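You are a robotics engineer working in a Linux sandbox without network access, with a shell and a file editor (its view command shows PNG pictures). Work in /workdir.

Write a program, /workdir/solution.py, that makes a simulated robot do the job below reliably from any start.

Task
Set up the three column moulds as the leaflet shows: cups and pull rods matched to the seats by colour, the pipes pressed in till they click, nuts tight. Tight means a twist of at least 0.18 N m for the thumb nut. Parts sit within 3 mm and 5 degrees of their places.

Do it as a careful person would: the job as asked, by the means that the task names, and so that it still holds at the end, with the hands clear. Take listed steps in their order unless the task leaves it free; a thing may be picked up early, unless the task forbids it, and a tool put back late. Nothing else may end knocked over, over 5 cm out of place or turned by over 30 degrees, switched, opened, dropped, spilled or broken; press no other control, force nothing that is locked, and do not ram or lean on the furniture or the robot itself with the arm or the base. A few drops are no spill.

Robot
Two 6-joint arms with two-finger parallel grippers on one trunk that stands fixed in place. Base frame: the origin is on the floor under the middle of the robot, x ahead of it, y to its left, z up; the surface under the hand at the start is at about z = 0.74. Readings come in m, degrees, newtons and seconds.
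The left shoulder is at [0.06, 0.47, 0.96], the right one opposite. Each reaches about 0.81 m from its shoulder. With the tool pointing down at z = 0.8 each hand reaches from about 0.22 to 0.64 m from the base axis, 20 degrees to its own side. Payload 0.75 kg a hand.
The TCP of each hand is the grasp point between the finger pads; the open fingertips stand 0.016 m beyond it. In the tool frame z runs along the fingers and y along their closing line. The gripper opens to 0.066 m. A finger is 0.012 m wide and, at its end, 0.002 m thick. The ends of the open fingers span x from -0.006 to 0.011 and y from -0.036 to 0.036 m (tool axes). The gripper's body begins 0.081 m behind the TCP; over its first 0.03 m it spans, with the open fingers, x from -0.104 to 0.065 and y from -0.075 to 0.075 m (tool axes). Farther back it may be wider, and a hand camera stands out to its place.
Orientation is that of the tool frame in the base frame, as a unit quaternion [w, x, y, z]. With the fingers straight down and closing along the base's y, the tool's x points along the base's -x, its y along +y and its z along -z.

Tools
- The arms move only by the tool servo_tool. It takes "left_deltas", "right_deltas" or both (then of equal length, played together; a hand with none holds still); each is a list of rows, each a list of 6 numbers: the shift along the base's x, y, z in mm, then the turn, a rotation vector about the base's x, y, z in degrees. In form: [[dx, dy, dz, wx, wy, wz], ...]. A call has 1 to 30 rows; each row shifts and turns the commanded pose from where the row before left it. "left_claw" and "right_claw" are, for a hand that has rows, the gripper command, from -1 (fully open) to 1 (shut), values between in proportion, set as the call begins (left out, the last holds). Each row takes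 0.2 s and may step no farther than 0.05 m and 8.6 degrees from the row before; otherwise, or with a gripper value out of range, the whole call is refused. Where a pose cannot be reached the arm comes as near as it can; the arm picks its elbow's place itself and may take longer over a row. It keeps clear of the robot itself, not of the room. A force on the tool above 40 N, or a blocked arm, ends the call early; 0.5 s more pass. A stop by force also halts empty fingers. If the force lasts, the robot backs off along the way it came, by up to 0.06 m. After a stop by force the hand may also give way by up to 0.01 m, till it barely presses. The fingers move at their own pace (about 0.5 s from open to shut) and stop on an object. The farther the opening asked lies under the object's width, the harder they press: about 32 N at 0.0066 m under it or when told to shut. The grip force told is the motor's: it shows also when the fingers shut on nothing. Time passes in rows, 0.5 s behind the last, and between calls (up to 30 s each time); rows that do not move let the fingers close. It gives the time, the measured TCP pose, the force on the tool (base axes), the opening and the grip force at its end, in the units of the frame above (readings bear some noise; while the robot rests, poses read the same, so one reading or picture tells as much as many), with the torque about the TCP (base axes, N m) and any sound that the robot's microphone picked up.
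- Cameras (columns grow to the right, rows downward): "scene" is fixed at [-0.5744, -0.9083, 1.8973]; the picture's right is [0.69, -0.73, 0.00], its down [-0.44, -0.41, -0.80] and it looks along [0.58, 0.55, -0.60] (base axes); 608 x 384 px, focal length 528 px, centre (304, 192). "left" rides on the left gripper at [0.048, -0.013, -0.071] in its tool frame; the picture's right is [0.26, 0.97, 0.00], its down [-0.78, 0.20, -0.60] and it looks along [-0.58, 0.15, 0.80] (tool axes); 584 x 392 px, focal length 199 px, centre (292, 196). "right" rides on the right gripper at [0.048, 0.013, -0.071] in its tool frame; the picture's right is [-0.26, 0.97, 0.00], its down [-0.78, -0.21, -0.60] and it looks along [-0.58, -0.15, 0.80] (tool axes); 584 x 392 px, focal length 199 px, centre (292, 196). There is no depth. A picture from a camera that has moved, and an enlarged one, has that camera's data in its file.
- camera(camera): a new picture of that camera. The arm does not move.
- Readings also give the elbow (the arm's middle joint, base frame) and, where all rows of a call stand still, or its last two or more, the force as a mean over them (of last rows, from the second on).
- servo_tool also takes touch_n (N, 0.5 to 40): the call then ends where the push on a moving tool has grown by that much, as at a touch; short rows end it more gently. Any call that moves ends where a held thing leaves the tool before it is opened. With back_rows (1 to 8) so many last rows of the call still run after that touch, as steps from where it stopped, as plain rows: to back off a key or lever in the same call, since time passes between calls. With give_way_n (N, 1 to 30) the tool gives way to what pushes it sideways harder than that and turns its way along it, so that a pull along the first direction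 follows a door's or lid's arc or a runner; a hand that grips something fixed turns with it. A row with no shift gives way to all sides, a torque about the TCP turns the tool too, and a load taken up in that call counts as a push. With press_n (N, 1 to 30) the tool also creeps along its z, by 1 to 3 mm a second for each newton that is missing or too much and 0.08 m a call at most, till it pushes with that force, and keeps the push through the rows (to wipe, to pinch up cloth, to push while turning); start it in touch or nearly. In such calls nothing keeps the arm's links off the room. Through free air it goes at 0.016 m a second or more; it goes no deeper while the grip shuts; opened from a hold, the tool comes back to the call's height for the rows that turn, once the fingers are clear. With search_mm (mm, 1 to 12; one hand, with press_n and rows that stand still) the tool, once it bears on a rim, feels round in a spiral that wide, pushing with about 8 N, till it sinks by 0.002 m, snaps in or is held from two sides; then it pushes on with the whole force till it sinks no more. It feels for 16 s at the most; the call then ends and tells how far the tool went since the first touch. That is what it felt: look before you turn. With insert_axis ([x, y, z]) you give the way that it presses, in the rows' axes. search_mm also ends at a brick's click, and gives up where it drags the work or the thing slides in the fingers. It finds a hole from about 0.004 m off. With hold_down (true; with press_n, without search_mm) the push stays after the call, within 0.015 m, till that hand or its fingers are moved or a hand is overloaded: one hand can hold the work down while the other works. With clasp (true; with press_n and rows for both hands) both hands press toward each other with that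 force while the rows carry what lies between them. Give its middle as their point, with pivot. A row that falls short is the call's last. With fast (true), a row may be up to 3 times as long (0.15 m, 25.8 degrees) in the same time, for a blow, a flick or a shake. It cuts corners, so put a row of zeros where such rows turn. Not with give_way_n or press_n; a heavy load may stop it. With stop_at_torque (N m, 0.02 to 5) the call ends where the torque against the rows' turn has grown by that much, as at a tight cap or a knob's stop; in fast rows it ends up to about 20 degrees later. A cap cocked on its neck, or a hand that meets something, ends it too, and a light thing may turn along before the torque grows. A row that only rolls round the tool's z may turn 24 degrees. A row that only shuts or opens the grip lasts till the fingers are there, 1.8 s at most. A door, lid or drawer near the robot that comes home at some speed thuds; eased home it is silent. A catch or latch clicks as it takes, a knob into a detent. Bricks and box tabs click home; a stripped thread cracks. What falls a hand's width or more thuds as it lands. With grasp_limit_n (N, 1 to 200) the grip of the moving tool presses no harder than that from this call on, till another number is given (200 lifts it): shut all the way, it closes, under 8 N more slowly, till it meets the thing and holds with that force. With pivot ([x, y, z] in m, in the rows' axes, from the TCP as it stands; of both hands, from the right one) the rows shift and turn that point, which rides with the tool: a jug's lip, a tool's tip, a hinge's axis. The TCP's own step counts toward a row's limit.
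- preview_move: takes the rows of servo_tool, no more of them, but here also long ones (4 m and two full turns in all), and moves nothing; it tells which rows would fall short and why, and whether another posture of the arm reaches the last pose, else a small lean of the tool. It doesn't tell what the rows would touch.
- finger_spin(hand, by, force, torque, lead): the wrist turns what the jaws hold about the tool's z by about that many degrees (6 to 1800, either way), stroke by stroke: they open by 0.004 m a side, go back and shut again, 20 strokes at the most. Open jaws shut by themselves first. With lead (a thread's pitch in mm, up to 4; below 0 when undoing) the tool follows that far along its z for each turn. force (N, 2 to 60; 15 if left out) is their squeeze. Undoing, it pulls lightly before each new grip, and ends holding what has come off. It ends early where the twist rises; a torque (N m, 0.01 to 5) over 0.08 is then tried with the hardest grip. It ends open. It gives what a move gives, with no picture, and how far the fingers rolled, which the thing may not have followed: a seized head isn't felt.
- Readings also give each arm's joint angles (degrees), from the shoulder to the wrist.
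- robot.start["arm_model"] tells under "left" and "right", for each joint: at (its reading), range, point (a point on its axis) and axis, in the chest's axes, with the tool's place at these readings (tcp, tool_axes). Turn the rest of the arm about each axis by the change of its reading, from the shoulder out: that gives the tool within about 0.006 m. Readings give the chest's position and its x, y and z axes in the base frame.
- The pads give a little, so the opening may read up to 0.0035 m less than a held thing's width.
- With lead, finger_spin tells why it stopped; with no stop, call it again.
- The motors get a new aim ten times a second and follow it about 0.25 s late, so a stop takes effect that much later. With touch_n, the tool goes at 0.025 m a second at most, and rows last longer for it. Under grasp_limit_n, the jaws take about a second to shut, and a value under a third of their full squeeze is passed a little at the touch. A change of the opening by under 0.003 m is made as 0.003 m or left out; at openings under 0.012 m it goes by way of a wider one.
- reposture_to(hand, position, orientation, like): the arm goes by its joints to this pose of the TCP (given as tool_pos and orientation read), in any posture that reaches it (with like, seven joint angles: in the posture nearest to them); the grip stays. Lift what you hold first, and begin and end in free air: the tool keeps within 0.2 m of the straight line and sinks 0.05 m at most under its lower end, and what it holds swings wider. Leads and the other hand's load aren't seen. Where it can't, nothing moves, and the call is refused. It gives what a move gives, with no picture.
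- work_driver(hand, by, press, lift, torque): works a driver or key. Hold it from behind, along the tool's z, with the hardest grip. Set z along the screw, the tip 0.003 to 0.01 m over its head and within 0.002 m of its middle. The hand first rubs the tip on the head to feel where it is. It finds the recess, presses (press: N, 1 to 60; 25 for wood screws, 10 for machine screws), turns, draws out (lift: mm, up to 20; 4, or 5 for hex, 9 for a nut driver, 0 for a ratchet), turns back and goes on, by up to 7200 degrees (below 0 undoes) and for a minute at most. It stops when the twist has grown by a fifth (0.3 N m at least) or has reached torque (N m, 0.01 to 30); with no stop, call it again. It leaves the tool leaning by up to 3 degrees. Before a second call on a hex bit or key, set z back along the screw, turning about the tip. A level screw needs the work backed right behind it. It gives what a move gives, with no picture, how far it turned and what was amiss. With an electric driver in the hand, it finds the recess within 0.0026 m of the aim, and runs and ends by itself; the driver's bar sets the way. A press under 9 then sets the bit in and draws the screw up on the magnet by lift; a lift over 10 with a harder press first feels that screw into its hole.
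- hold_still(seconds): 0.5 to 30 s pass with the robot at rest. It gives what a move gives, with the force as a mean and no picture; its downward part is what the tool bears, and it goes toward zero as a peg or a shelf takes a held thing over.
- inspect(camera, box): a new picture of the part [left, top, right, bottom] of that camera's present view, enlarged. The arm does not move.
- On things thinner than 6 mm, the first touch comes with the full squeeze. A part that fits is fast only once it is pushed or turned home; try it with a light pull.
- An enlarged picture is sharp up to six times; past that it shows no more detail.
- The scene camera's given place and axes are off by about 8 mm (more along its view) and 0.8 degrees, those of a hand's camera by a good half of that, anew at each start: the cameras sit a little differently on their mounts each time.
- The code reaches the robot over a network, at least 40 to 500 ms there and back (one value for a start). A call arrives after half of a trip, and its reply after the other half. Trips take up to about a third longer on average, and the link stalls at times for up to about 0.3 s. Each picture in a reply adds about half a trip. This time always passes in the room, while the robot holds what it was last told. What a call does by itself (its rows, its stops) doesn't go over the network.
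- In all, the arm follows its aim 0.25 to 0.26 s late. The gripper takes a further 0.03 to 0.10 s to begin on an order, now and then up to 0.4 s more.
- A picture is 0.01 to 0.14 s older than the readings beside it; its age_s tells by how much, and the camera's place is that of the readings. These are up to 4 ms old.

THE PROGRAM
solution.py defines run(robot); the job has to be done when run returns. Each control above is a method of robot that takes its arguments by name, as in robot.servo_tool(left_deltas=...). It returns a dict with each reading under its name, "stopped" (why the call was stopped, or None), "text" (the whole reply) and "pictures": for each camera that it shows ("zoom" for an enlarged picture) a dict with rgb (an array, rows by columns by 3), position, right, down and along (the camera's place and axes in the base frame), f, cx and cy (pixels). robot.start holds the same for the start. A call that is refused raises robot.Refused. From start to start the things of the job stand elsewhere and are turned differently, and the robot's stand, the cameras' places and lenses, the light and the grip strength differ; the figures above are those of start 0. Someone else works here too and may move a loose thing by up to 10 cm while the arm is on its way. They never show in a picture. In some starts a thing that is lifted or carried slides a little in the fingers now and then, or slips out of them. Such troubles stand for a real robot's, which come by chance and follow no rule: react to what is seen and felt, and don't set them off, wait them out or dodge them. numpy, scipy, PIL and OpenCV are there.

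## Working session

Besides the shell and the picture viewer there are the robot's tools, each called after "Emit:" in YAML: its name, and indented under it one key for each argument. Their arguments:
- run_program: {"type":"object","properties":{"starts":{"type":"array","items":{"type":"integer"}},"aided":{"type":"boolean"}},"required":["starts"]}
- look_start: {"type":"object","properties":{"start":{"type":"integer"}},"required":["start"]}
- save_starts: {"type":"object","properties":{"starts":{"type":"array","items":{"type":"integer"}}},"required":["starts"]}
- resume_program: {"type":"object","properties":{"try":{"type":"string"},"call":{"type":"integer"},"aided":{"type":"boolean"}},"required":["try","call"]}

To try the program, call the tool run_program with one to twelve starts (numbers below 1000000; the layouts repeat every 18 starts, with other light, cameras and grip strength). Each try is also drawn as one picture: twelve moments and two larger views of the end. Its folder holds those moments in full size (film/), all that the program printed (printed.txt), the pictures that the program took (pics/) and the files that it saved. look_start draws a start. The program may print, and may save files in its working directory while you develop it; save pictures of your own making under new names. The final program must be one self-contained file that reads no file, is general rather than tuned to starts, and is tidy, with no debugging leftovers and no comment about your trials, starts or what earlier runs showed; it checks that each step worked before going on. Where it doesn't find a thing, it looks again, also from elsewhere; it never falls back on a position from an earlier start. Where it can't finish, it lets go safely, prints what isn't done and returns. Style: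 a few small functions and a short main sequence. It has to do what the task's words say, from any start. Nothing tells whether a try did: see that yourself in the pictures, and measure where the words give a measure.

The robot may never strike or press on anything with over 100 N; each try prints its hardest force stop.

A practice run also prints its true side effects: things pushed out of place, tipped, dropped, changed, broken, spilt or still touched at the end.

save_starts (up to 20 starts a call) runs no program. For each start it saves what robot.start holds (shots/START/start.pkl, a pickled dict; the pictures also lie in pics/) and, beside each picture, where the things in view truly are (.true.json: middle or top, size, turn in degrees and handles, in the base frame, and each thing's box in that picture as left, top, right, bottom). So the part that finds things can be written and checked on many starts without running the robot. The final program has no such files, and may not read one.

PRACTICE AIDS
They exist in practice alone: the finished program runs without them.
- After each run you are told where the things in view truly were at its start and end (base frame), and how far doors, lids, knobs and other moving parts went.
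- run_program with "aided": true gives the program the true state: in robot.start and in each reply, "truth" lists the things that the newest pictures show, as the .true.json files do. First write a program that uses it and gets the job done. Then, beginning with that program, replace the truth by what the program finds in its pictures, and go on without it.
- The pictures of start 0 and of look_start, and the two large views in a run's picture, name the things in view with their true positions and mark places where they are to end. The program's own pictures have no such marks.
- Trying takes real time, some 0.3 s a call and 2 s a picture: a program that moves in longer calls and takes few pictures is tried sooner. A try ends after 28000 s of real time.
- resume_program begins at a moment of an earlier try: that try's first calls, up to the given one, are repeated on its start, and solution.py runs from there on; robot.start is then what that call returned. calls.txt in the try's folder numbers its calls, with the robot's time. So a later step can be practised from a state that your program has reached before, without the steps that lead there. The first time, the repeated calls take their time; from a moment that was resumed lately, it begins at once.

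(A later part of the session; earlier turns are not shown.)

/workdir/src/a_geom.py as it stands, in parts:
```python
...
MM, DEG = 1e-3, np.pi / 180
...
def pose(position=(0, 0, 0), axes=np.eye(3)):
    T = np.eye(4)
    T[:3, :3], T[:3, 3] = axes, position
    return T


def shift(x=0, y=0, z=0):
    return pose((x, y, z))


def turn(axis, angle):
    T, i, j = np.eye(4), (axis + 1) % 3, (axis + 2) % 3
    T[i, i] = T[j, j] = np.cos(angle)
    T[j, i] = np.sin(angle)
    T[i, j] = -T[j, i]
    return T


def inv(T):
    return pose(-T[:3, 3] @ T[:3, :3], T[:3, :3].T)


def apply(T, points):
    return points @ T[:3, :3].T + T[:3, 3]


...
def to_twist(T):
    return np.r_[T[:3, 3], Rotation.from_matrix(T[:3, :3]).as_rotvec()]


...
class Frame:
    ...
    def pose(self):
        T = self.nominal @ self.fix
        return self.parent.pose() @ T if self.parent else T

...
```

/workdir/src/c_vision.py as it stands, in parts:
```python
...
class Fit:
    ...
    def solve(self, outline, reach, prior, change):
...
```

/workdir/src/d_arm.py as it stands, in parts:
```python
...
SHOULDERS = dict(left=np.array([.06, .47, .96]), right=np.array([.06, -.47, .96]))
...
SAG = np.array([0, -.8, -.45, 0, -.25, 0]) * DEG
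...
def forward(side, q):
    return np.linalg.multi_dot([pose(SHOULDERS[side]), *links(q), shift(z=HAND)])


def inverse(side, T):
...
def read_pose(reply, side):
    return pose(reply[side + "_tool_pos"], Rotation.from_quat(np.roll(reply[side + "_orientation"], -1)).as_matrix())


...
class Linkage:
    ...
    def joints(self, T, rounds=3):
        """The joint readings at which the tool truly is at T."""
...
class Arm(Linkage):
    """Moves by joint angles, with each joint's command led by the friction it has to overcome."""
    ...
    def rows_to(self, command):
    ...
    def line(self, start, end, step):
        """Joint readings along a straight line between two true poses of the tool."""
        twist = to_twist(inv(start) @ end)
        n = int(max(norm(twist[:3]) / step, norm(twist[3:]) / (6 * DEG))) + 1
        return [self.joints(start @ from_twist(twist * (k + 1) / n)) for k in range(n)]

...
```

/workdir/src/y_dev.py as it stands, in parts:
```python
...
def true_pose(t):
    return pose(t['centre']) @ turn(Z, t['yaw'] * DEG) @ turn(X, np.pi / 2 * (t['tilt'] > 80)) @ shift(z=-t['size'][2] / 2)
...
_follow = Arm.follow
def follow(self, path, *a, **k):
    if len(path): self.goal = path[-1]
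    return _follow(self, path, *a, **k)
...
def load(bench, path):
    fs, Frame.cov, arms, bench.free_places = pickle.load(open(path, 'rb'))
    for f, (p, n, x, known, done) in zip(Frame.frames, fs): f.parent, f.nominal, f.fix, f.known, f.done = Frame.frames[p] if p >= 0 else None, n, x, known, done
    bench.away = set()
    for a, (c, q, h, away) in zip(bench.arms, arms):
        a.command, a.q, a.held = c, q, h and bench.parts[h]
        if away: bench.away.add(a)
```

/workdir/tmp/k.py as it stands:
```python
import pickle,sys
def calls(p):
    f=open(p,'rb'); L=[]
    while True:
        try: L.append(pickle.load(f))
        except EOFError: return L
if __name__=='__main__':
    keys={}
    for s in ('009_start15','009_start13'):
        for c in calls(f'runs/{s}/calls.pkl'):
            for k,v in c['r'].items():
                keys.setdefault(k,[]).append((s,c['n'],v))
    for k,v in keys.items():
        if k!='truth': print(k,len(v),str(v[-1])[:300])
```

View /workdir/tmp/a.png

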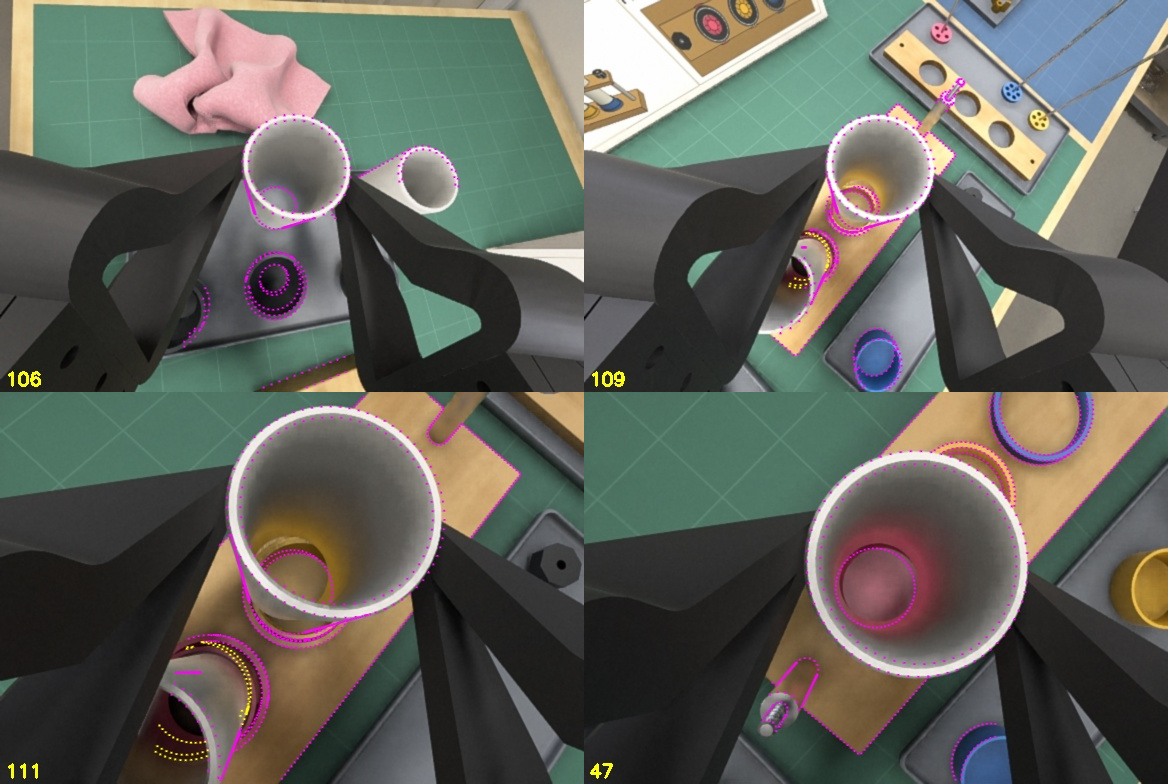

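```bash
cd /workdir; sed -n '1,/^    return J/p' tmp/kid.py > tmp/kid3.py; cat >> tmp/kid3.py <<'E'
import pickle
np.set_printoptions(suppress=True,precision=2,linewidth=220,formatter={'float':lambda v:'%6.2f'%v})
s=sys.argv[1]; side=sys.argv[2]
S=pickle.load(open(f"shots/{int(s.split('start')[1])%18}/start.pkl",'rb'))
T=pose(np.array(S[side+'_tool_pos'])+[0,0,.006],turn(Y,np.pi)[:3,:3]); pq=inverse(side,read_pose(S,side))/DEG; pc=inverse(side,T)/DEG
for c in calls(f'runs/{s}/calls.pkl')[:int(sys.argv[3])]:
    if c['name']!='servo_tool' or c['side']!=side: continue
    for row in c['k'][side+'_deltas']:
        T=pose(T[:3,3]+np.array(row[:3])*MM, Rotation.from_rotvec(np.array(row[3:])*DEG).as_matrix()@T[:3,:3])
    cm=inverse(side,T)/DEG; q=inverse(side,read_pose(c['r'],side))/DEG
    print('%3d %2d'%(c['n'],len(c['k'][side+'_deltas'])),'dc',cm-pc,'dq',q-pq,'c-q',cm-q,'q2 %.0f'%q[2], '!!' if any('reach' in k for k in c['r']) else '')
    pc,pq=cm,q
E
python3 tmp/kid3.py 010_start15 right 95
```

```text
  2  8 dc [ -8.71  31.20  -6.07  -0.67 -12.89 -69.29] dq [ -8.58  30.28  -4.44  -0.32 -13.35 -68.85] c-q [ -0.16   0.02  -1.44  -0.28  -0.12  -0.11] q2 52 
  4  2 dc [ -0.96   2.34  -2.24   1.03  -0.36  -0.81] dq [ -0.88   2.49  -2.37   0.42  -0.47  -0.73] c-q [ -0.24  -0.13  -1.30   0.32  -0.01  -0.19] q2 50 
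  6  2 dc [ -0.13  -1.44   0.96   0.35   0.04  -0.15] dq [ -0.19   0.12  -0.25   0.58   0.14  -0.35] c-q [ -0.18  -1.69  -0.09   0.10  -0.11   0.01] q2 50 
  7  2 dc [  0.40  -0.36   0.51  -0.52  -0.10   0.79] dq [ -0.01  -0.39   0.82  -0.11  -0.39   0.02] c-q [  0.23  -1.66  -0.40  -0.32   0.18   0.78] q2 51 
  8  4 dc [  0.12   3.25  -0.33  -0.14  -2.07   0.25] dq [  0.07   1.89   0.19  -0.25  -1.48   0.08] c-q [  0.27  -0.30  -0.92  -0.20  -0.41   0.95] q2 51 
  9  2 dc [ -0.13   0.42  -0.58   0.41  -0.77   0.19] dq [ -0.02   0.17  -0.14   0.37  -1.13   0.34] c-q [  0.16  -0.05  -1.35  -0.16  -0.04   0.81] q2 51 
 10  2 dc [ -0.03   0.24  -0.09  -0.56   0.60  -0.76] dq [ -0.00   0.38  -0.55  -0.50   0.85   0.00] c-q [  0.14  -0.19  -0.88  -0.22  -0.28   0.04] q2 50 
 11  2 dc [ -0.00  -0.81   1.16   0.54  -0.72  -0.15] dq [ -0.00  -0.01   0.57   0.49  -0.87  -0.26] c-q [  0.13  -0.99  -0.29  -0.17  -0.13   0.16] q2 51 
 12  2 dc [  0.01  -0.63  -0.66  -0.55   0.65   0.67] dq [  0.09  -0.14   0.13  -0.67   0.51   0.15] c-q [  0.05  -1.48  -1.08  -0.04   0.01   0.67] q2 51 
 13  2 dc [ -0.37   0.10  -0.41   0.72  -0.36  -0.21] dq [ -0.04   0.05  -0.70   0.51  -0.03   0.12] c-q [ -0.27  -1.43  -0.79   0.17  -0.32   0.34] q2 50 
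 14  3 dc [  0.00   0.00   0.00   0.00   0.00   0.00] dq [ -0.08  -0.05  -0.01   0.21  -0.01  -0.05] c-q [ -0.19  -1.38  -0.78  -0.04  -0.31   0.39] q2 50 
 15  4 dc [  0.22  -3.45  -0.67   0.20   4.20  -0.52] dq [  0.03  -2.87  -0.70   0.01   4.30  -0.09] c-q [  0.00  -1.96  -0.75   0.15  -0.40  -0.04] q2 49 
 17 20 dc [ -6.99   8.44 -18.01  -1.18 -12.53 -157.42] dq [ -6.87   7.16 -18.37  -0.91 -11.76 -157.52] c-q [ -0.11  -0.68  -0.38  -0.13  -1.17   0.06] q2 31 
 19  3 dc [ -0.00  -2.10   5.93   0.60  -5.92   0.22] dq [ -0.03  -0.35   4.90   0.48  -6.11  -0.09] c-q [ -0.09  -2.43   0.65  -0.00  -0.97   0.37] q2 36 
 21  1 dc [  0.04   0.99  -0.13  -0.53   0.00   0.57] dq [  0.01  -0.02   0.07  -0.58  -0.02   0.34] c-q [ -0.06  -1.42   0.45   0.05  -0.95   0.60] q2 36 
 22  2 dc [  0.16  -0.43   1.13   0.67  -0.52  -0.77] dq [ -0.01  -0.06   0.16   0.28   0.14   0.00] c-q [  0.12  -1.80   1.42   0.44  -1.60  -0.17] q2 36 
 23  2 dc [  0.24  -0.10   0.28   0.07  -0.43  -0.16] dq [  0.04  -0.06   0.75   0.52  -0.81  -0.36] c-q [  0.32  -1.83   0.95  -0.01  -1.23   0.03] q2 37 
 24  2 dc [  0.01   0.30  -1.15  -0.76   0.61   0.81] dq [  0.03   0.08  -0.15  -0.43   0.28   0.04] c-q [  0.30  -1.61  -0.06  -0.34  -0.90   0.81] q2 37 
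 25  2 dc [ -0.16  -0.15  -0.34  -0.02   0.10   0.17] dq [  0.01  -0.03  -0.11  -0.38   0.05   0.50] c-q [  0.13  -1.73  -0.28   0.02  -0.85   0.48] q2 37 
 26  2 dc [ -0.21   0.02  -0.22   0.69   0.04  -0.94] dq [ -0.00   0.02  -0.19   0.30  -0.11  -0.36] c-q [ -0.07  -1.74  -0.31   0.42  -0.70  -0.11] q2 36 
 27  7 dc [ -0.08   1.55   1.38   0.02  -2.03   0.63] dq [ -0.02  -0.01   0.96   0.43  -2.09   0.15] c-q [ -0.13  -0.17   0.11   0.00  -0.64   0.37] q2 37 
 28  3 dc [  0.00   0.00   0.00   0.00   0.00   0.00] dq [  0.04   0.09   0.03  -0.07  -0.22   0.07] c-q [ -0.18  -0.26   0.08   0.08  -0.42   0.31] q2 37 
 29  4 dc [  0.22  -4.78  -2.62   0.41   4.38  -0.57] dq [  0.00  -2.67  -1.94   0.58   4.59  -0.51] c-q [  0.05  -2.37  -0.59  -0.09  -0.64   0.25] q2 35 
 32 27 dc [-27.27 -77.61  62.18   2.05  32.14 183.58] dq [-26.99 -79.30  60.92   2.00  31.91 183.10] c-q [ -0.23  -0.69   0.67  -0.04  -0.40   0.73] q2 96 
 67 12 dc [ 27.29  64.53 -27.39  -1.57 -24.56 -18.06] dq [ 26.82  63.62 -25.60  -1.44 -24.62 -17.51] c-q [  0.24   0.22  -1.13  -0.17  -0.34   0.19] q2 71 
 69  2 dc [ -0.55   1.06   1.80   0.84  -3.16  -0.42] dq [ -0.08   1.64   0.09   0.52  -2.67  -0.31] c-q [ -0.23  -0.36   0.58   0.15  -0.83   0.08] q2 71 
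 71  2 dc [ -0.08  -1.84   1.09   0.05  -0.55  -0.16] dq [ -0.13  -0.70   1.72   0.23  -0.99  -0.37] c-q [ -0.18  -1.51  -0.05  -0.03  -0.39   0.29] q2 73 
 72  2 dc [  0.30   0.41  -1.33  -0.49   0.67   0.82] dq [ -0.03  -0.16  -0.03  -0.19   0.26   0.42] c-q [  0.15  -0.94  -1.35  -0.34   0.02   0.69] q2 73 
 73  2 dc [  0.23   1.08  -0.60   0.00   0.17  -0.80] dq [  0.22   0.41  -1.16  -0.13   0.43  -0.07] c-q [  0.16  -0.27  -0.79  -0.20  -0.24  -0.04] q2 71 
 74  2 dc [ -0.53  -1.10   1.25   0.42  -0.50  -0.12] dq [ -0.09  -0.03   0.05   0.20  -0.10  -0.18] c-q [ -0.28  -1.34   0.41   0.02  -0.65   0.02] q2 71 
 75  2 dc [ -0.05  -0.44   0.51  -0.38  -0.16   0.34] dq [ -0.10  -0.17   0.90  -0.11  -0.69   0.04] c-q [ -0.23  -1.61   0.02  -0.25  -0.12   0.33] q2 72 
 76  4 dc [  0.21   3.56  -0.78   0.09  -2.10   0.27] dq [ -0.01   2.04  -0.09  -0.22  -1.98   0.29] c-q [ -0.01  -0.10  -0.67   0.06  -0.23   0.30] q2 72 
 77  2 dc [  0.26   0.56  -0.07   0.44  -0.34  -0.75] dq [ -0.05   0.53   0.10   0.61  -0.37  -0.47] c-q [  0.29  -0.07  -0.84  -0.11  -0.20   0.03] q2 72 
 78  3 dc [  0.00   0.00   0.00   0.00   0.00   0.00] dq [  0.08  -0.04   0.04  -0.17  -0.06  -0.09] c-q [  0.21  -0.03  -0.88   0.06  -0.14   0.12] q2 72 
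 79  4 dc [  0.12  -5.08  -0.46  -0.14   4.52  -0.11] dq [  0.12  -3.57  -0.21  -0.01   4.50   0.11] c-q [  0.21  -1.54  -1.14  -0.08  -0.12  -0.10] q2 72 
 81 20 dc [-10.65  14.66 -29.43  12.33   0.01 104.90] dq [-10.21  13.39 -30.91  11.75   0.68 105.36] c-q [ -0.22  -0.27   0.35   0.50  -0.79  -0.57] q2 41 
 83  3 dc [ -0.04   0.58   2.69   0.69  -3.43  -1.04] dq [ -0.06   0.60   2.71   0.60  -3.32  -0.96] c-q [ -0.20  -0.29   0.33   0.60  -0.90  -0.64] q2 44 
 85  2 dc [  0.15   0.54  -0.76   0.08  -0.47   0.34] dq [ -0.01   0.53   0.16   0.07  -0.67  -0.19] c-q [ -0.04  -0.28  -0.60   0.61  -0.71  -0.11] q2 44 
 86  2 dc [  0.13   0.09  -0.20   0.02   0.32   0.22] dq [ -0.01   0.10  -0.11   0.37  -0.22  -0.00] c-q [  0.10  -0.29  -0.68   0.25  -0.16   0.11] q2 44 
 87  2 dc [  0.18  -0.04  -0.09  -0.65   0.31   0.06] dq [  0.04  -0.00   0.01  -0.70   0.36   0.00] c-q [  0.24  -0.33  -0.77   0.29  -0.21   0.17] q2 44 
 88  2 dc [ -0.07  -0.04  -0.08   0.64  -0.29   0.06] dq [ -0.05   0.03  -0.02   0.76  -0.22  -0.01] c-q [  0.21  -0.40  -0.84   0.18  -0.28   0.24] q2 44 
 89  2 dc [  0.10  -0.23  -0.07  -0.72   0.42   0.07] dq [  0.06   0.10  -0.21  -0.65   0.61   0.05] c-q [  0.25  -0.73  -0.70   0.11  -0.47   0.27] q2 44 
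 90  2 dc [ -0.15  -0.85   0.84   0.53  -0.68   0.03] dq [  0.03  -0.12   0.73   0.10  -1.00   0.13] c-q [  0.08  -1.47  -0.59   0.54  -0.16   0.17] q2 45 
 91  6 dc [ -0.34   2.34  -0.80   0.31  -1.26  -1.15] dq [ -0.04   0.78  -0.18   0.44  -1.01  -0.65] c-q [ -0.22   0.09  -1.22   0.41  -0.41  -0.33] q2 44 
 92  3 dc [  0.00   0.00   0.00   0.00   0.00   0.00] dq [ -0.02   0.09  -0.18   0.05   0.26  -0.16] c-q [ -0.20   0.00  -1.04   0.36  -0.67  -0.17] q2 44 
 93  4 dc [  0.13  -4.56  -1.92  -0.49   5.18   1.41] dq [  0.04  -2.38  -2.28  -0.47   4.92   0.88] c-q [ -0.10  -2.18  -0.67   0.33  -0.41   0.36] q2 42 
```

```bash
cd /workdir; cat > src/z_hyst.py <<'E'
def run(robot):
    arms=[Arm(robot,s) for s in SHOULDERS]; out=[]
    Q=[np.array([-20,55,48,-5,48,10.])*DEG, np.array([15,40,70,10,60,-20.])*DEG]
    for a,q in zip(arms,Q): a.follow([q],rest=4)
    base=[a.command.copy() for a in arms]
    def step(d,rest=1):
        rows=[a.rows_to(b+d) + [[0]*6]*rest for a,b in zip(arms,base)]
        r=robot.servo_tool(left_deltas=rows[0],right_deltas=rows[1])
        out.append((d/DEG,r['t'],[inverse(a.side,read_pose(r,a.side))/DEG for a in arms],[r[a.side+'_joint angles'] for a in arms]))
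    for i in range(5): step(np.zeros(6))
    for j in range(6):
        e=np.eye(6)[j]*DEG*(.3 if j==1 else .2)
        for k in [1,2,3,4,5,6,5,4,3,2,1,0,-1,-2,-2,-2,1,1,-2,-2,0]: step(e*k)
    pickle.dump(out,open('h.pkl','wb'))
E
./build y_dev.py z_hyst.py
```

```text
(no output)
```

Emit:
run_program:
  starts: [1,2]

```text
start 1: the program ran to its end; ended at 145 s after 133 calls; force stops 0; side effects: none; picture: runs/011_start1/film.png
truly, at the start (base frame, m): column mould base middle [0.512, -0.115, 0.803], turned -84.0 degrees; pink base cup middle [0.369, -0.076, 0.756], turned 90.0 degrees; pink pull rod middle [0.569, -0.426, 0.833], turned 90.0 degrees; pouring collar middle [0.373, 0.121, 0.761], turned 88.0 degrees; yellow base cup middle [0.369, -0.156, 0.756], turned 90.0 degrees; yellow pull rod middle [0.349, -0.426, 0.833], turned 90.0 degrees; pouring collar middle [0.464, 0.117, 0.761], turned 88.0 degrees; blue base cup middle [0.369, 0.004, 0.756], turned 90.0 degrees; blue pull rod middle [0.459, -0.426, 0.833], turned 90.0 degrees; pouring collar middle [0.556, 0.113, 0.761], turned 88.0 degrees; wooden brace middle [0.459, -0.348, 0.749], turned 180.0 degrees; mould pipe middle [0.376, 0.203, 0.804], turned 88.0 degrees; mould pipe middle [0.441, 0.214, 0.804], turned 159.0 degrees; mould pipe middle [0.56, 0.195, 0.804], turned 88.0 degrees; thumb nut middle [0.308, -0.183, 0.751], turned -11.0 degrees; thumb nut middle [0.393, -0.228, 0.753], turned 90.0 degrees
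truly, at the end (base frame, m): column mould base middle [0.512, -0.115, 0.803], turned -84.0 degrees; pink base cup middle [0.369, -0.076, 0.756], turned 90.0 degrees; pink pull rod middle [0.569, -0.426, 0.833], turned 90.0 degrees; pouring collar middle [0.373, 0.121, 0.761], turned 88.0 degrees; yellow base cup middle [0.369, -0.156, 0.756], turned 90.0 degrees; yellow pull rod middle [0.349, -0.426, 0.833], turned 90.0 degrees; pouring collar middle [0.464, 0.117, 0.761], turned 88.0 degrees; blue base cup middle [0.369, 0.004, 0.756], turned 90.0 degrees; blue pull rod middle [0.459, -0.426, 0.833], turned 90.0 degrees; pouring collar middle [0.556, 0.113, 0.761], turned 88.0 degrees; wooden brace middle [0.459, -0.348, 0.749], turned 180.0 degrees; mould pipe middle [0.376, 0.203, 0.804], turned 88.0 degrees; mould pipe middle [0.441, 0.214, 0.804], turned 159.0 degrees; mould pipe middle [0.56, 0.195, 0.804], turned 88.0 degrees; thumb nut middle [0.308, -0.183, 0.751], turned -11.0 degrees; thumb nut middle [0.393, -0.228, 0.753], turned 90.0 degrees

start 2: the program ran to its end; ended at 139 s after 133 calls; force stops 0; side effects: none; picture: runs/011_start2/film.png
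truly, at the start (base frame, m): column mould base middle [0.509, -0.118, 0.803], turned -85.0 degrees; pink base cup middle [0.366, -0.088, 0.756], turned -95.0 degrees; pink pull rod middle [0.587, -0.428, 0.833], turned 88.0 degrees; pouring collar middle [0.392, 0.111, 0.761], turned 95.0 degrees; yellow base cup middle [0.369, -0.156, 0.756], turned 90.0 degrees; yellow pull rod middle [0.367, -0.421, 0.833], turned 88.0 degrees; pouring collar middle [0.476, 0.104, 0.761], turned 153.0 degrees; blue base cup middle [0.369, 0.004, 0.756], turned 90.0 degrees; blue pull rod middle [0.45, -0.431, 0.833], turned -61.0 degrees; pouring collar middle [0.575, 0.128, 0.761], turned 95.0 degrees; wooden brace middle [0.479, -0.347, 0.749], turned 178.0 degrees; mould pipe middle [0.384, 0.192, 0.804], turned 95.0 degrees; mould pipe middle [0.448, 0.211, 0.804], turned 172.0 degrees; mould pipe middle [0.568, 0.209, 0.804], turned 95.0 degrees; thumb nut middle [0.297, -0.204, 0.749], turned -110.0 degrees; thumb nut middle [0.393, -0.228, 0.753], turned 90.0 degrees
truly, at the end (base frame, m): column mould base middle [0.509, -0.118, 0.803], turned -85.0 degrees; pink base cup middle [0.366, -0.088, 0.756], turned -95.0 degrees; pink pull rod middle [0.587, -0.428, 0.833], turned 88.0 degrees; pouring collar middle [0.392, 0.111, 0.761], turned 95.0 degrees; yellow base cup middle [0.369, -0.156, 0.756], turned 90.0 degrees; yellow pull rod middle [0.367, -0.421, 0.833], turned 88.0 degrees; pouring collar middle [0.476, 0.104, 0.761], turned 153.0 degrees; blue base cup middle [0.369, 0.004, 0.756], turned 90.0 degrees; blue pull rod middle [0.45, -0.431, 0.833], turned -61.0 degrees; pouring collar middle [0.575, 0.128, 0.761], turned 95.0 degrees; wooden brace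 middle [0.479, -0.347, 0.749], turned 178.0 degrees; mould pipe middle [0.384, 0.192, 0.804], turned 95.0 degrees; mould pipe middle [0.448, 0.211, 0.804], turned 172.0 degrees; mould pipe middle [0.568, 0.209, 0.804], turned 95.0 degrees; thumb nut middle [0.297, -0.204, 0.749], turned -110.0 degrees; thumb nut middle [0.393, -0.228, 0.753], turned 90.0 degrees
```

```bash
cd /workdir; python3 - <<'E'
import pickle,numpy as np
np.set_printoptions(suppress=True,precision=2,linewidth=250,formatter={'float':lambda v:'%5.2f'%v})
for s in (1,2):
    o=pickle.load(open(f'runs/011_start{s}/h.pkl','rb'))
    for a in (0,1):
        print('start',s,'arm',a,'static std',np.std([x[2][a] for x in o[:5]],0))
        for j in range(6):
            seg=o[5+21*j:5+21*(j+1)]; ref=o[4+21*j][2][a]
            if j in(0,1): print('   cmd',np.array([x[0][j] for x in seg]))
            print(' q%d   '%j,np.array([x[2][a][j]-ref[j] for x in seg]),'others std',np.std([x[2][a] for x in seg],0))
E
```

```text
start 1 arm 0 static std [ 0.02  0.02  0.04  0.01  0.01  0.02]
   cmd [ 0.20  0.40  0.60  0.80  1.00  1.20  1.00  0.80  0.60  0.40  0.20  0.00 -0.20 -0.40 -0.40 -0.40  0.20  0.20 -0.40 -0.40  0.00]
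 q0    [-0.05  0.16  0.39  0.42  0.67  0.94  0.95  0.90  0.73  0.72  0.37  0.13 -0.03 -0.18 -0.19 -0.19  0.01  0.05 -0.05 -0.11 -0.15] others std [ 0.40  0.03  0.28  0.11  0.29  0.17]
   cmd [ 0.30  0.60  0.90  1.20  1.50  1.80  1.50  1.20  0.90  0.60  0.30  0.00 -0.30 -0.60 -0.60 -0.60  0.30  0.30 -0.60 -0.60  0.00]
 q1    [ 0.00  0.08  0.33  0.60  1.00  1.17  1.32  1.14  1.21  1.20  1.29  1.16  1.10  0.41  0.37  0.29  0.36  0.37  0.33  0.31  0.37] others std [ 0.02  0.44  0.13  0.12  0.20  0.09]
 q2    [ 0.19  0.27  0.44  0.63  1.11  1.61  1.50  0.94  1.00  1.04  0.77  0.01 -0.11 -0.22 -0.25 -0.32  0.18  0.17 -0.50 -0.58 -0.09] others std [ 0.02  0.04  0.63  0.11  0.29  0.08]
 q3    [ 0.22  0.32  0.09  0.70  0.80  0.80  0.80  0.80  0.82  0.83  0.44 -0.12 -0.13 -0.33 -0.10 -0.10  0.40  0.40 -0.26 -0.25  0.17] others std [ 0.02  0.05  0.16  0.41  0.16  0.08]
 q4    [ 0.03  0.81  0.50  0.44  1.47  1.54  1.38  0.37  0.88  0.47  0.50  0.45  0.58  0.14  0.10  0.09  0.02 -0.03 -0.04 -0.06  0.13] others std [ 0.02  0.05  0.29  0.12  0.49  0.06]
 q5    [ 0.06  0.06  0.41  0.41  0.74  0.74  0.74  0.49  0.49  0.23  0.23  0.12  0.12  0.12  0.12  0.12  0.12  0.12  0.12  0.12  0.11] others std [ 0.01  0.04  0.13  0.12  0.08  0.23]
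start 1 arm 1 static std [ 0.02  0.04  0.03  0.06  0.04  0.05]
   cmd [ 0.20  0.40  0.60  0.80  1.00  1.20  1.00  0.80  0.60  0.40  0.20  0.00 -0.20 -0.40 -0.40 -0.40  0.20  0.20 -0.40 -0.40  0.00]
 q0    [-0.01  0.08  0.29  0.49  0.65  0.87  0.88  0.87  0.84  0.60  0.40  0.26  0.03 -0.14 -0.15 -0.17 -0.14 -0.13 -0.16 -0.15 -0.20] others std [ 0.40  0.03  0.11  0.04  0.16  0.14]
   cmd [ 0.30  0.60  0.90  1.20  1.50  1.80  1.50  1.20  0.90  0.60  0.30  0.00 -0.30 -0.60 -0.60 -0.60  0.30  0.30 -0.60 -0.60  0.00]
 q1    [ 0.00  0.02  0.51  0.85  1.00  1.28  1.25  1.24  1.26  1.29  1.33  1.20  1.01  0.36  0.36  0.34  0.34  0.34  0.36  0.34  0.23] others std [ 0.03  0.46  0.11  0.17  0.22  0.09]
 q2    [-0.05  0.24  0.16  0.19  0.64  0.77  0.71  0.74  0.69  0.20  0.36  0.34 -0.03 -0.10 -0.15 -0.21 -0.24 -0.20 -0.20 -0.11 -0.22] others std [ 0.03  0.04  0.35  0.13  0.19  0.08]
 q3    [ 0.00  0.65  0.67  0.67  1.16  1.16  1.16  1.15  0.76  0.63  0.29  0.27 -0.10 -0.10 -0.10 -0.10  0.37  0.36 -0.20 -0.34  0.27] others std [ 0.02  0.03  0.07  0.48  0.19  0.08]
 q4    [ 0.00  0.57  0.57  0.56  1.14  1.15  1.15  0.78  0.61  0.64  0.31  0.10 -0.23 -0.23 -0.20 -0.20 -0.23 -0.25 -0.07 -0.07 -0.07] others std [ 0.02  0.03  0.06  0.13  0.49  0.06]
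 q5    [ 0.00  0.46  0.48  0.48  0.76  0.76  0.78  0.79  0.80  0.42  0.45  0.45  0.26 -0.26 -0.26 -0.25 -0.12 -0.13 -0.13 -0.13 -0.13] others std [ 0.03  0.04  0.05  0.06  0.13  0.39]
start 2 arm 0 static std [ 0.00  0.02  0.04  0.01  0.01  0.02]
   cmd [ 0.20  0.40  0.60  0.80  1.00  1.20  1.00  0.80  0.60  0.40  0.20  0.00 -0.20 -0.40 -0.40 -0.40  0.20  0.20 -0.40 -0.40  0.00]
 q0    [ 0.03  0.03  0.12  0.37  0.60  0.85  0.85  0.83  0.74  0.54  0.37  0.14 -0.03 -0.18 -0.25 -0.27 -0.14 -0.14 -0.16 -0.17 -0.19] others std [ 0.39  0.08  0.11  0.16  0.16  0.20]
   cmd [ 0.30  0.60  0.90  1.20  1.50  1.80  1.50  1.20  0.90  0.60  0.30  0.00 -0.30 -0.60 -0.60 -0.60  0.30  0.30 -0.60 -0.60  0.00]
 q1    [-0.05  0.22  0.28  0.74  0.83  1.37  1.40  1.38  1.39  1.43  1.40  1.35  1.03  0.74  0.74  0.77  0.80  0.76  0.71  0.71  0.70] others std [ 0.02  0.42  0.13  0.14  0.22  0.14]
 q2    [-0.03  0.11  0.55  0.68  0.92  0.97  1.03  0.88  0.76  0.66  0.32  0.21 -0.09 -0.49 -0.43 -0.44  0.02  0.02 -0.04 -0.00 -0.07] others std [ 0.02  0.06  0.48  0.16  0.20  0.08]
 q3    [ 0.00 -0.01 -0.02  0.98  0.97  0.84  1.00  0.83  0.84  0.46  0.35  0.33  0.00 -0.27 -0.27 -0.27 -0.11 -0.11 -0.42 -0.43 -0.44] others std [ 0.01  0.05  0.12  0.51  0.22  0.12]
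 q4    [ 0.70  0.74  0.53  0.86  1.03  1.68  1.40  1.57  1.24  1.29  0.69  0.47  0.44  0.33  0.37  0.35  0.63  0.65  0.40  0.37  0.14] others std [ 0.02  0.04  0.10  0.18  0.43  0.11]
 q5    [ 0.32  0.32  0.32  0.28  0.28  0.75  0.75  0.74  0.48  0.48  0.27  0.27  0.27 -0.22 -0.22 -0.22  0.14  0.14 -0.25 -0.25 -0.30] others std [ 0.02  0.03  0.09  0.15  0.09  0.33]
start 2 arm 1 static std [ 0.01  0.02  0.03  0.01  0.05  0.01]
   cmd [ 0.20  0.40  0.60  0.80  1.00  1.20  1.00  0.80  0.60  0.40  0.20  0.00 -0.20 -0.40 -0.40 -0.40  0.20  0.20 -0.40 -0.40  0.00]
 q0    [ 0.02  0.09  0.27  0.47  0.60  0.86  0.87  0.87  0.90  0.69  0.40  0.33  0.09 -0.14 -0.16 -0.17 -0.15 -0.14 -0.17 -0.18 -0.17] others std [ 0.40  0.04  0.11  0.09  0.23  0.19]
   cmd [ 0.30  0.60  0.90  1.20  1.50  1.80  1.50  1.20  0.90  0.60  0.30  0.00 -0.30 -0.60 -0.60 -0.60  0.30  0.30 -0.60 -0.60  0.00]
 q1    [-0.10 -0.01  0.48  0.77  1.08  1.52  1.53  1.62  1.50  1.50  1.37  1.17  0.88  0.62  0.60  0.53  0.58  0.51  0.36  0.33  0.33] others std [ 0.02  0.52  0.07  0.09  0.19  0.07]
 q2    [ 0.13  0.44  0.44  0.71  0.88  0.91  0.95  0.88  0.87  0.80  0.60  0.14  0.28  0.12  0.07 -0.01 -0.01  0.02  0.11  0.02  0.12] others std [ 0.02  0.04  0.36  0.13  0.20  0.05]
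 q3    [-0.00  0.25  0.51  0.51  0.64  0.87  0.87  0.65  0.65  0.65  0.28  0.28 -0.36 -0.36 -0.36 -0.36 -0.11  0.06  0.06  0.06  0.06] others std [ 0.02  0.05  0.08  0.40  0.19  0.09]
 q4    [-0.02  0.39  0.21  0.66  1.25  1.27  1.30  0.86  0.86  0.86  0.54  0.36  0.13  0.14  0.17  0.03  0.04  0.04  0.01  0.04  0.04] others std [ 0.02  0.03  0.09  0.12  0.45  0.09]
 q5    [ 0.00 -0.00  0.36  0.36  0.36  0.57  0.58  0.52  0.51  0.51  0.05  0.05 -0.13 -0.13 -0.13 -0.13 -0.23 -0.23 -0.00 -0.00 -0.28] others std [ 0.02  0.03  0.05  0.18  0.14  0.29]
```

```bash
cd /workdir; sed -n '1,/^    return J/p' tmp/kid.py > tmp/kid4.py; cat >> tmp/kid4.py <<'E'
import pickle
np.set_printoptions(suppress=True,precision=2,linewidth=250,formatter={'float':lambda v:'%5.2f'%v})
for s in (1,2):
    o=pickle.load(open(f'runs/011_start{s}/h.pkl','rb'))
    for a,side in enumerate(SHOULDERS):
        for j in range(6):
            seg=o[5+21*j:5+21*(j+1)]; Q=np.array([x[2][a] for x in seg]); Q[:,j]=Q[:,j].mean()
            P=np.array([forward(side,q*DEG)[:3,3] for q in Q])*1000
            print(s,side,j,'tcp std',P.std(0), 'q2/q4 corr %.2f'%np.corrcoef(Q[:,2],Q[:,4])[0,1])
o=pickle.load(open(f'runs/011_start1/h.pkl','rb'))
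for x in o[4:26]: print(x[0][0].round(1),x[2][0]-o[4][2][0],x[3][0])
E
python3 tmp/kid4.py
```

```text
1 left 0 tcp std [ 0.75  0.35  1.53] q2/q4 corr -0.78
1 left 1 tcp std [ 0.54  0.32  0.80] q2/q4 corr -0.52
1 left 2 tcp std [ 0.83  0.41  0.57] q2/q4 corr -0.00
1 left 3 tcp std [ 0.56  0.31  0.75] q2/q4 corr -0.47
1 left 4 tcp std [ 1.16  0.48  1.68] q2/q4 corr 0.00
1 left 5 tcp std [ 0.42  0.19  0.41] q2/q4 corr -0.46
1 right 0 tcp std [ 0.46  0.15  0.69] q2/q4 corr -0.66
1 right 1 tcp std [ 0.63  0.46  0.59] q2/q4 corr -0.58
1 right 2 tcp std [ 0.65  0.26  0.38] q2/q4 corr 0.00
1 right 3 tcp std [ 0.54  0.19  0.27] q2/q4 corr -0.54
1 right 4 tcp std [ 0.32  0.36  0.08] q2/q4 corr -0.00
1 right 5 tcp std [ 0.50  0.30  0.19] q2/q4 corr -0.17
2 left 0 tcp std [ 0.57  0.38  0.45] q2/q4 corr -0.19
2 left 1 tcp std [ 0.67  0.37  0.82] q2/q4 corr -0.36
2 left 2 tcp std [ 0.56  0.45  0.70] q2/q4 corr 0.00
2 left 3 tcp std [ 0.59  0.28  0.59] q2/q4 corr -0.47
2 left 4 tcp std [ 0.35  0.44  0.63] q2/q4 corr -0.00
2 left 5 tcp std [ 0.30  0.37  0.17] q2/q4 corr -0.76
2 right 0 tcp std [ 0.91  0.24  0.86] q2/q4 corr -0.23
2 right 1 tcp std [ 0.68  0.31  0.39] q2/q4 corr -0.17
2 right 2 tcp std [ 0.67  0.40  0.39] q2/q4 corr 0.00
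2 right 3 tcp std [ 0.66  0.23  0.29] q2/q4 corr -0.35
2 right 4 tcp std [ 0.45  0.31  0.31] q2/q4 corr nan
2 right 5 tcp std [ 0.53  0.40  0.17] q2/q4 corr -0.09
0.0 [ 0.00  0.00  0.00  0.00  0.00  0.00] [19.9, 44.5, 0.0, 58.9, 4.9, 48.2, -10.1]
0.2 [-0.05  0.05 -0.05  0.04 -0.11 -0.07] [19.8, 44.5, 0.0, 58.9, 5.0, 48.0, -10.3]
0.4 [ 0.16  0.07  0.03  0.28 -0.17 -0.22] [19.6, 44.5, 0.0, 59.0, 4.8, 47.9, -10.3]
0.6 [ 0.39  0.02  0.17  0.05 -0.28 -0.11] [19.4, 44.5, 0.0, 59.0, 5.0, 47.9, -10.3]
0.8 [ 0.42  0.07  0.04  0.35 -0.40 -0.22] [19.4, 44.5, 0.0, 59.0, 4.8, 47.7, -10.3]
1.0 [ 0.67  0.04  0.15  0.21 -0.26 -0.02] [19.1, 44.5, 0.0, 59.1, 4.8, 47.9, -10.3]
1.2 [ 0.94  0.10 -0.01  0.11  0.09  0.02] [18.9, 44.5, 0.0, 59.0, 4.8, 48.1, -10.3]
1.0 [ 0.95  0.11 -0.04  0.10  0.11  0.04] [18.9, 44.5, 0.0, 59.0, 4.8, 48.1, -10.3]
0.8 [ 0.90  0.01  0.22  0.32 -0.28 -0.21] [18.9, 44.5, 0.0, 59.0, 4.8, 48.0, -10.2]
0.6 [ 0.73  0.01  0.21  0.43 -0.29 -0.43] [19.1, 44.5, 0.0, 59.0, 4.6, 48.0, -9.9]
0.4 [ 0.72  0.07  0.59  0.00 -0.86 -0.31] [19.1, 44.5, 0.0, 59.5, 4.9, 47.3, -10.0]
0.2 [ 0.37  0.04  0.70  0.26 -0.82 -0.44] [19.4, 44.5, 0.0, 59.6, 4.8, 47.4, -10.0]
0.0 [ 0.13  0.09  0.60  0.28 -0.67 -0.33] [19.7, 44.5, 0.0, 59.6, 4.7, 47.4, -10.0]
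-0.2 [-0.03  0.05  0.72  0.24 -0.88 -0.45] [19.8, 44.5, 0.0, 59.6, 4.8, 47.3, -9.9]
-0.4 [-0.18  0.03  0.73  0.24 -0.64 -0.38] [20.0, 44.5, 0.0, 59.6, 4.7, 47.6, -9.9]
-0.4 [-0.19  0.04  0.71  0.25 -0.64 -0.40] [20.0, 44.5, 0.0, 59.6, 4.7, 47.6, -9.9]
-0.4 [-0.19  0.02  0.76  0.25 -0.66 -0.40] [20.0, 44.5, 0.0, 59.6, 4.7, 47.6, -9.9]
0.2 [ 0.01  0.03  0.62  0.08 -0.29 -0.02] [19.8, 44.5, 0.0, 59.5, 4.9, 47.8, -10.3]
0.2 [ 0.05  0.03  0.55  0.06 -0.21  0.02] [19.8, 44.5, 0.0, 59.4, 4.8, 47.9, -10.3]
-0.4 [-0.05  0.05  0.49  0.12 -0.18 -0.11] [19.9, 44.5, 0.0, 59.4, 4.8, 47.9, -10.2]
-0.4 [-0.11  0.13  0.33  0.17 -0.10 -0.20] [19.9, 44.5, 0.0, 59.3, 4.8, 47.9, -10.2]
0.0 [-0.15  0.07  0.44  0.20 -0.27 -0.24] [19.9, 44.5, 0.0, 59.3, 4.9, 47.9, -10.2]
numpy/lib/_function_base_impl.py:3065: RuntimeWarning: invalid value encountered in divide
  c /= stddev[:, None]
numpy/lib/_function_base_impl.py:3066: RuntimeWarning: invalid value encountered in divide
  c /= stddev[None, :]
```

```bash
cd /workdir; cat > src/z_hyst.py <<'E'
def run(robot):
    arms=[Arm(robot,s) for s in SHOULDERS]; out={}
    Q=[np.array([-20,45,52,-5,52,10.])*DEG, np.array([15,30,70,10,70,-20.])*DEG]
    for a,q in zip(arms,Q): a.follow([q],rest=4)
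    def go(rows,**k):
        r=robot.servo_tool(left_deltas=rows,right_deltas=rows,**k)
        return [to_twist(read_pose(r,a.side))[:3]*1000 for a in arms],[inverse(a.side,read_pose(r,a.side))/DEG for a in arms],r['t']
    z=lambda d:[0,0,d,0,0,0]
    for name,rows,k in (('0.02',[z(-.02)],{}),('0.2',[z(-.2)],{}),('1',[z(-1)],{}),('4',[z(-4)],{}),('8x.5',[z(-.5)]*8,{}),('4+rest',[z(-4)]+[z(0)]*3,{}),('4 touch',[z(-4)],dict(touch_n=20)),('4 fast',[z(-4)],dict(fast=True))):
        go([z(20)]*2); go([z(-10)]*2)
        out[name]=[go(rows,**k) for i in range(11)]
        go([z(-20-11*sum(r[2] for r in rows))])
    pickle.dump(out,open('h.pkl','wb'))
E
./build y_dev.py z_hyst.py
```

```text
(no output)
```

Emit:
run_program:
  starts: [3]
  aided: true

```text
start 3: the program ran to its end; ended at 163 s after 114 calls; force stops 0; side effects: none; picture: runs/012_start3/film.png
truly, at the start (base frame, m): column mould base middle [0.523, -0.119, 0.803], turned -84.0 degrees; pink base cup middle [0.35, -0.079, 0.756], turned 104.0 degrees; pink pull rod middle [0.549, -0.429, 0.833], turned 90.0 degrees; pouring collar middle [0.377, 0.127, 0.761], turned 86.0 degrees; yellow base cup middle [0.369, -0.156, 0.756], turned 90.0 degrees; yellow pull rod middle [0.329, -0.428, 0.833], turned 90.0 degrees; pouring collar middle [0.46, 0.101, 0.761], turned 64.0 degrees; blue base cup middle [0.369, 0.004, 0.756], turned 90.0 degrees; blue pull rod middle [0.439, -0.429, 0.833], turned 90.0 degrees; pouring collar middle [0.56, 0.113, 0.761], turned 86.0 degrees; wooden brace middle [0.44, -0.351, 0.749], turned 180.0 degrees; mould pipe middle [0.383, 0.209, 0.804], turned 86.0 degrees; mould pipe middle [0.449, 0.221, 0.804], turned 86.0 degrees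; mould pipe middle [0.566, 0.195, 0.804], turned 86.0 degrees; thumb nut middle [0.308, -0.244, 0.751], turned -68.0 degrees; thumb nut middle [0.393, -0.228, 0.753], turned 90.0 degrees
truly, at the end (base frame, m): column mould base middle [0.523, -0.119, 0.803], turned -84.0 degrees; pink base cup middle [0.35, -0.079, 0.756], turned 104.0 degrees; pink pull rod middle [0.549, -0.429, 0.833], turned 90.0 degrees; pouring collar middle [0.377, 0.127, 0.761], turned 86.0 degrees; yellow base cup middle [0.369, -0.156, 0.756], turned 90.0 degrees; yellow pull rod middle [0.329, -0.428, 0.833], turned 90.0 degrees; pouring collar middle [0.46, 0.101, 0.761], turned 64.0 degrees; blue base cup middle [0.369, 0.004, 0.756], turned 90.0 degrees; blue pull rod middle [0.439, -0.429, 0.833], turned 90.0 degrees; pouring collar middle [0.56, 0.113, 0.761], turned 86.0 degrees; wooden brace middle [0.44, -0.351, 0.749], turned 180.0 degrees; mould pipe middle [0.383, 0.209, 0.804], turned 86.0 degrees; mould pipe middle [0.449, 0.221, 0.804], turned 86.0 degrees; mould pipe middle [0.566, 0.195, 0.804], turned 86.0 degrees; thumb nut middle [0.308, -0.244, 0.751], turned -68.0 degrees; thumb nut middle [0.393, -0.228, 0.753], turned 90.0 degrees
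```

```bash
cd /workdir; python3 - <<'E'
import pickle,numpy as np
np.set_printoptions(suppress=True,precision=2,linewidth=250,formatter={'float':lambda v:'%5.2f'%v})
o=pickle.load(open(f'runs/012_start3/h.pkl','rb'))
for k,v in o.items():
    for a in (0,1):
        P=np.diff([x[0][a] for x in v],axis=0); Q=np.diff([x[1][a] for x in v],axis=0)
        print('%8s'%k,a,'dP mean',P.mean(0),'std',P.std(0),'dq std',Q.std(0),'dt %.2f'%np.diff([x[2] for x in v]).mean())
E
```

```text
    0.02 0 dP mean [-0.05  0.01 -0.13] std [ 0.05  0.08  0.06] dq std [ 0.02  0.04  0.08  0.05  0.09  0.05] dt 1.17
    0.02 1 dP mean [-0.09  0.09 -0.16] std [ 0.05  0.03  0.07] dq std [ 0.02  0.03  0.05  0.04  0.06  0.06] dt 1.17
     0.2 0 dP mean [ 0.00  0.01 -0.21] std [ 0.13  0.07  0.41] dq std [ 0.02  0.03  0.11  0.07  0.14  0.05] dt 1.18
     0.2 1 dP mean [-0.09  0.06 -0.25] std [ 0.12  0.10  0.28] dq std [ 0.01  0.03  0.05  0.00  0.07  0.02] dt 1.18
       1 0 dP mean [-0.01  0.01 -0.95] std [ 0.31  0.18  0.92] dq std [ 0.02  0.06  0.20  0.08  0.14  0.09] dt 1.18
       1 1 dP mean [-0.03  0.01 -0.86] std [ 0.37  0.09  0.58] dq std [ 0.03  0.04  0.10  0.09  0.10  0.09] dt 1.18
       4 0 dP mean [-0.02 -0.01 -3.30] std [ 0.54  0.22  1.09] dq std [ 0.03  0.12  0.27  0.11  0.17  0.15] dt 1.18
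       4 1 dP mean [-0.03 -0.03 -3.52] std [ 0.49  0.22  0.83] dq std [ 0.02  0.09  0.14  0.04  0.09  0.12] dt 1.18
    8x.5 0 dP mean [-0.07  0.05 -2.85] std [ 0.45  0.29  1.19] dq std [ 0.03  0.05  0.20  0.11  0.17  0.09] dt 2.56
    8x.5 1 dP mean [-0.10 -0.05 -3.26] std [ 0.53  0.18  1.06] dq std [ 0.04  0.10  0.13  0.08  0.10  0.09] dt 2.56
  4+rest 0 dP mean [-0.12  0.02 -2.86] std [ 0.49  0.18  1.16] dq std [ 0.03  0.07  0.24  0.11  0.17  0.09] dt 1.76
  4+rest 1 dP mean [-0.12 -0.07 -3.16] std [ 0.32  0.20  0.64] dq std [ 0.05  0.08  0.15  0.08  0.13  0.09] dt 1.76
 4 touch 0 dP mean [-0.10  0.05 -3.00] std [ 0.22  0.19  0.75] dq std [ 0.03  0.05  0.16  0.13  0.12  0.13] dt 1.17
 4 touch 1 dP mean [-0.05 -0.04 -3.09] std [ 0.64  0.24  0.86] dq std [ 0.04  0.10  0.19  0.09  0.13  0.14] dt 1.17
  4 fast 0 dP mean [-0.12  0.08 -2.91] std [ 0.56  0.17  1.33] dq std [ 0.03  0.05  0.23  0.10  0.13  0.12] dt 1.19
  4 fast 1 dP mean [-0.14 -0.09 -3.01] std [ 0.38  0.19  0.80] dq std [ 0.04  0.05  0.16  0.10  0.13  0.11] dt 1.19
```

```bash
cd /workdir; cat > src/z_hyst.py <<'E'
def run(robot):
    global PLAY
    st=int(os.getcwd().split('start')[1]); rng=np.random.default_rng(5)
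    side='left' if st%2 else 'right'; sg=1 if side=='left' else -1
    a=Arm(robot,side); o=Arm(robot,'right' if st%2 else 'left'); out=[]
    o.follow([o.joints(shift(.27,-sg*.4,1.08)@turn(Y,np.pi))])
    P0=PLAY.copy(); P1=np.array([.2,.65,.2,.1,.08,.2])*DEG; P2=np.array([.2,.7,.3,.15,.12,.25])*DEG
    def go(q,gain,rest=0):
        a.follow(q if isinstance(q,list) else [q],rest=rest,touching=True)
        slack=a.slack
        a.command+=gain*(a.q+SAG+slack-a.command)
    def wrap(self,path,**k):
        q,slack=self.q,np.clip(self.command-self.q-SAG,-PLAY,PLAY)
        for goal in path: q,slack=goal,np.clip(slack+5*(goal-q),-PLAY,PLAY)
        self.slack=slack; _follow(self,path,**k)
    Arm.follow=wrap
    for trial in range(7):
        r=rng.uniform(.6,.7); az=-sg*rng.uniform(35,55)*DEG; lean=np.arcsin((r-.56)/.2)
        T=pose(SHOULDERS[side]*[1,1,0]+[r*np.cos(az),r*np.sin(az),.95])@turn(Z,az)@turn(Y,np.pi-lean)@turn(Z,rng.uniform(-.1,.1))
        foot=apply(inv(T),T[:3,3]-[0,0,.108])
        for name,PLAY,gain,mode in (('V0',P0,1,0),('V1',P1,1,0),('V2',P1,.4,0),('V3',P1,.4,1),('V4',P2,.4,1),('V5',P1,1,1)):
            go(a.joints(shift(*rng.uniform(-.02,.02,2),.05)@T),1)
            go(a.line(a.tool.pose(),shift(z=.015)@T,.01),1)
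            go(a.line(a.tool.pose(),shift(z=.004)@T,.004),gain)
            E=[]; aim=shift(z=.004)@T
            err=lambda aim:(apply(a.tool.pose(),foot)-apply(aim,foot))
            for i in range(4):
                E.append(err(aim)*1000)
                if i==3: break
                if mode==0: go(a.joints(aim),gain,1)
                else:
                    J=np.array([apply(a.true_pose(a.q+d),foot)-apply(a.true_pose(a.q),foot) for d in np.eye(6)*1e-6]).T*1e6
                    W=np.diag(np.array([.2,.05,.2,1,1,.3])**2); e=-err(aim)
                    go(a.q+W@J.T@np.linalg.solve(J@W@J.T+np.diag([1e-5,1e-5,.05]),e),gain,1)
            go(a.line(a.tool.pose(),shift(z=-.004)@a.tool.pose(),.004),gain); E.append(err(T)*1000)
            out.append((name,np.array(E)))
    pickle.dump(out,open('h.pkl','wb'))
E
./build y_dev.py z_hyst.py
```

```text
(no output)
```

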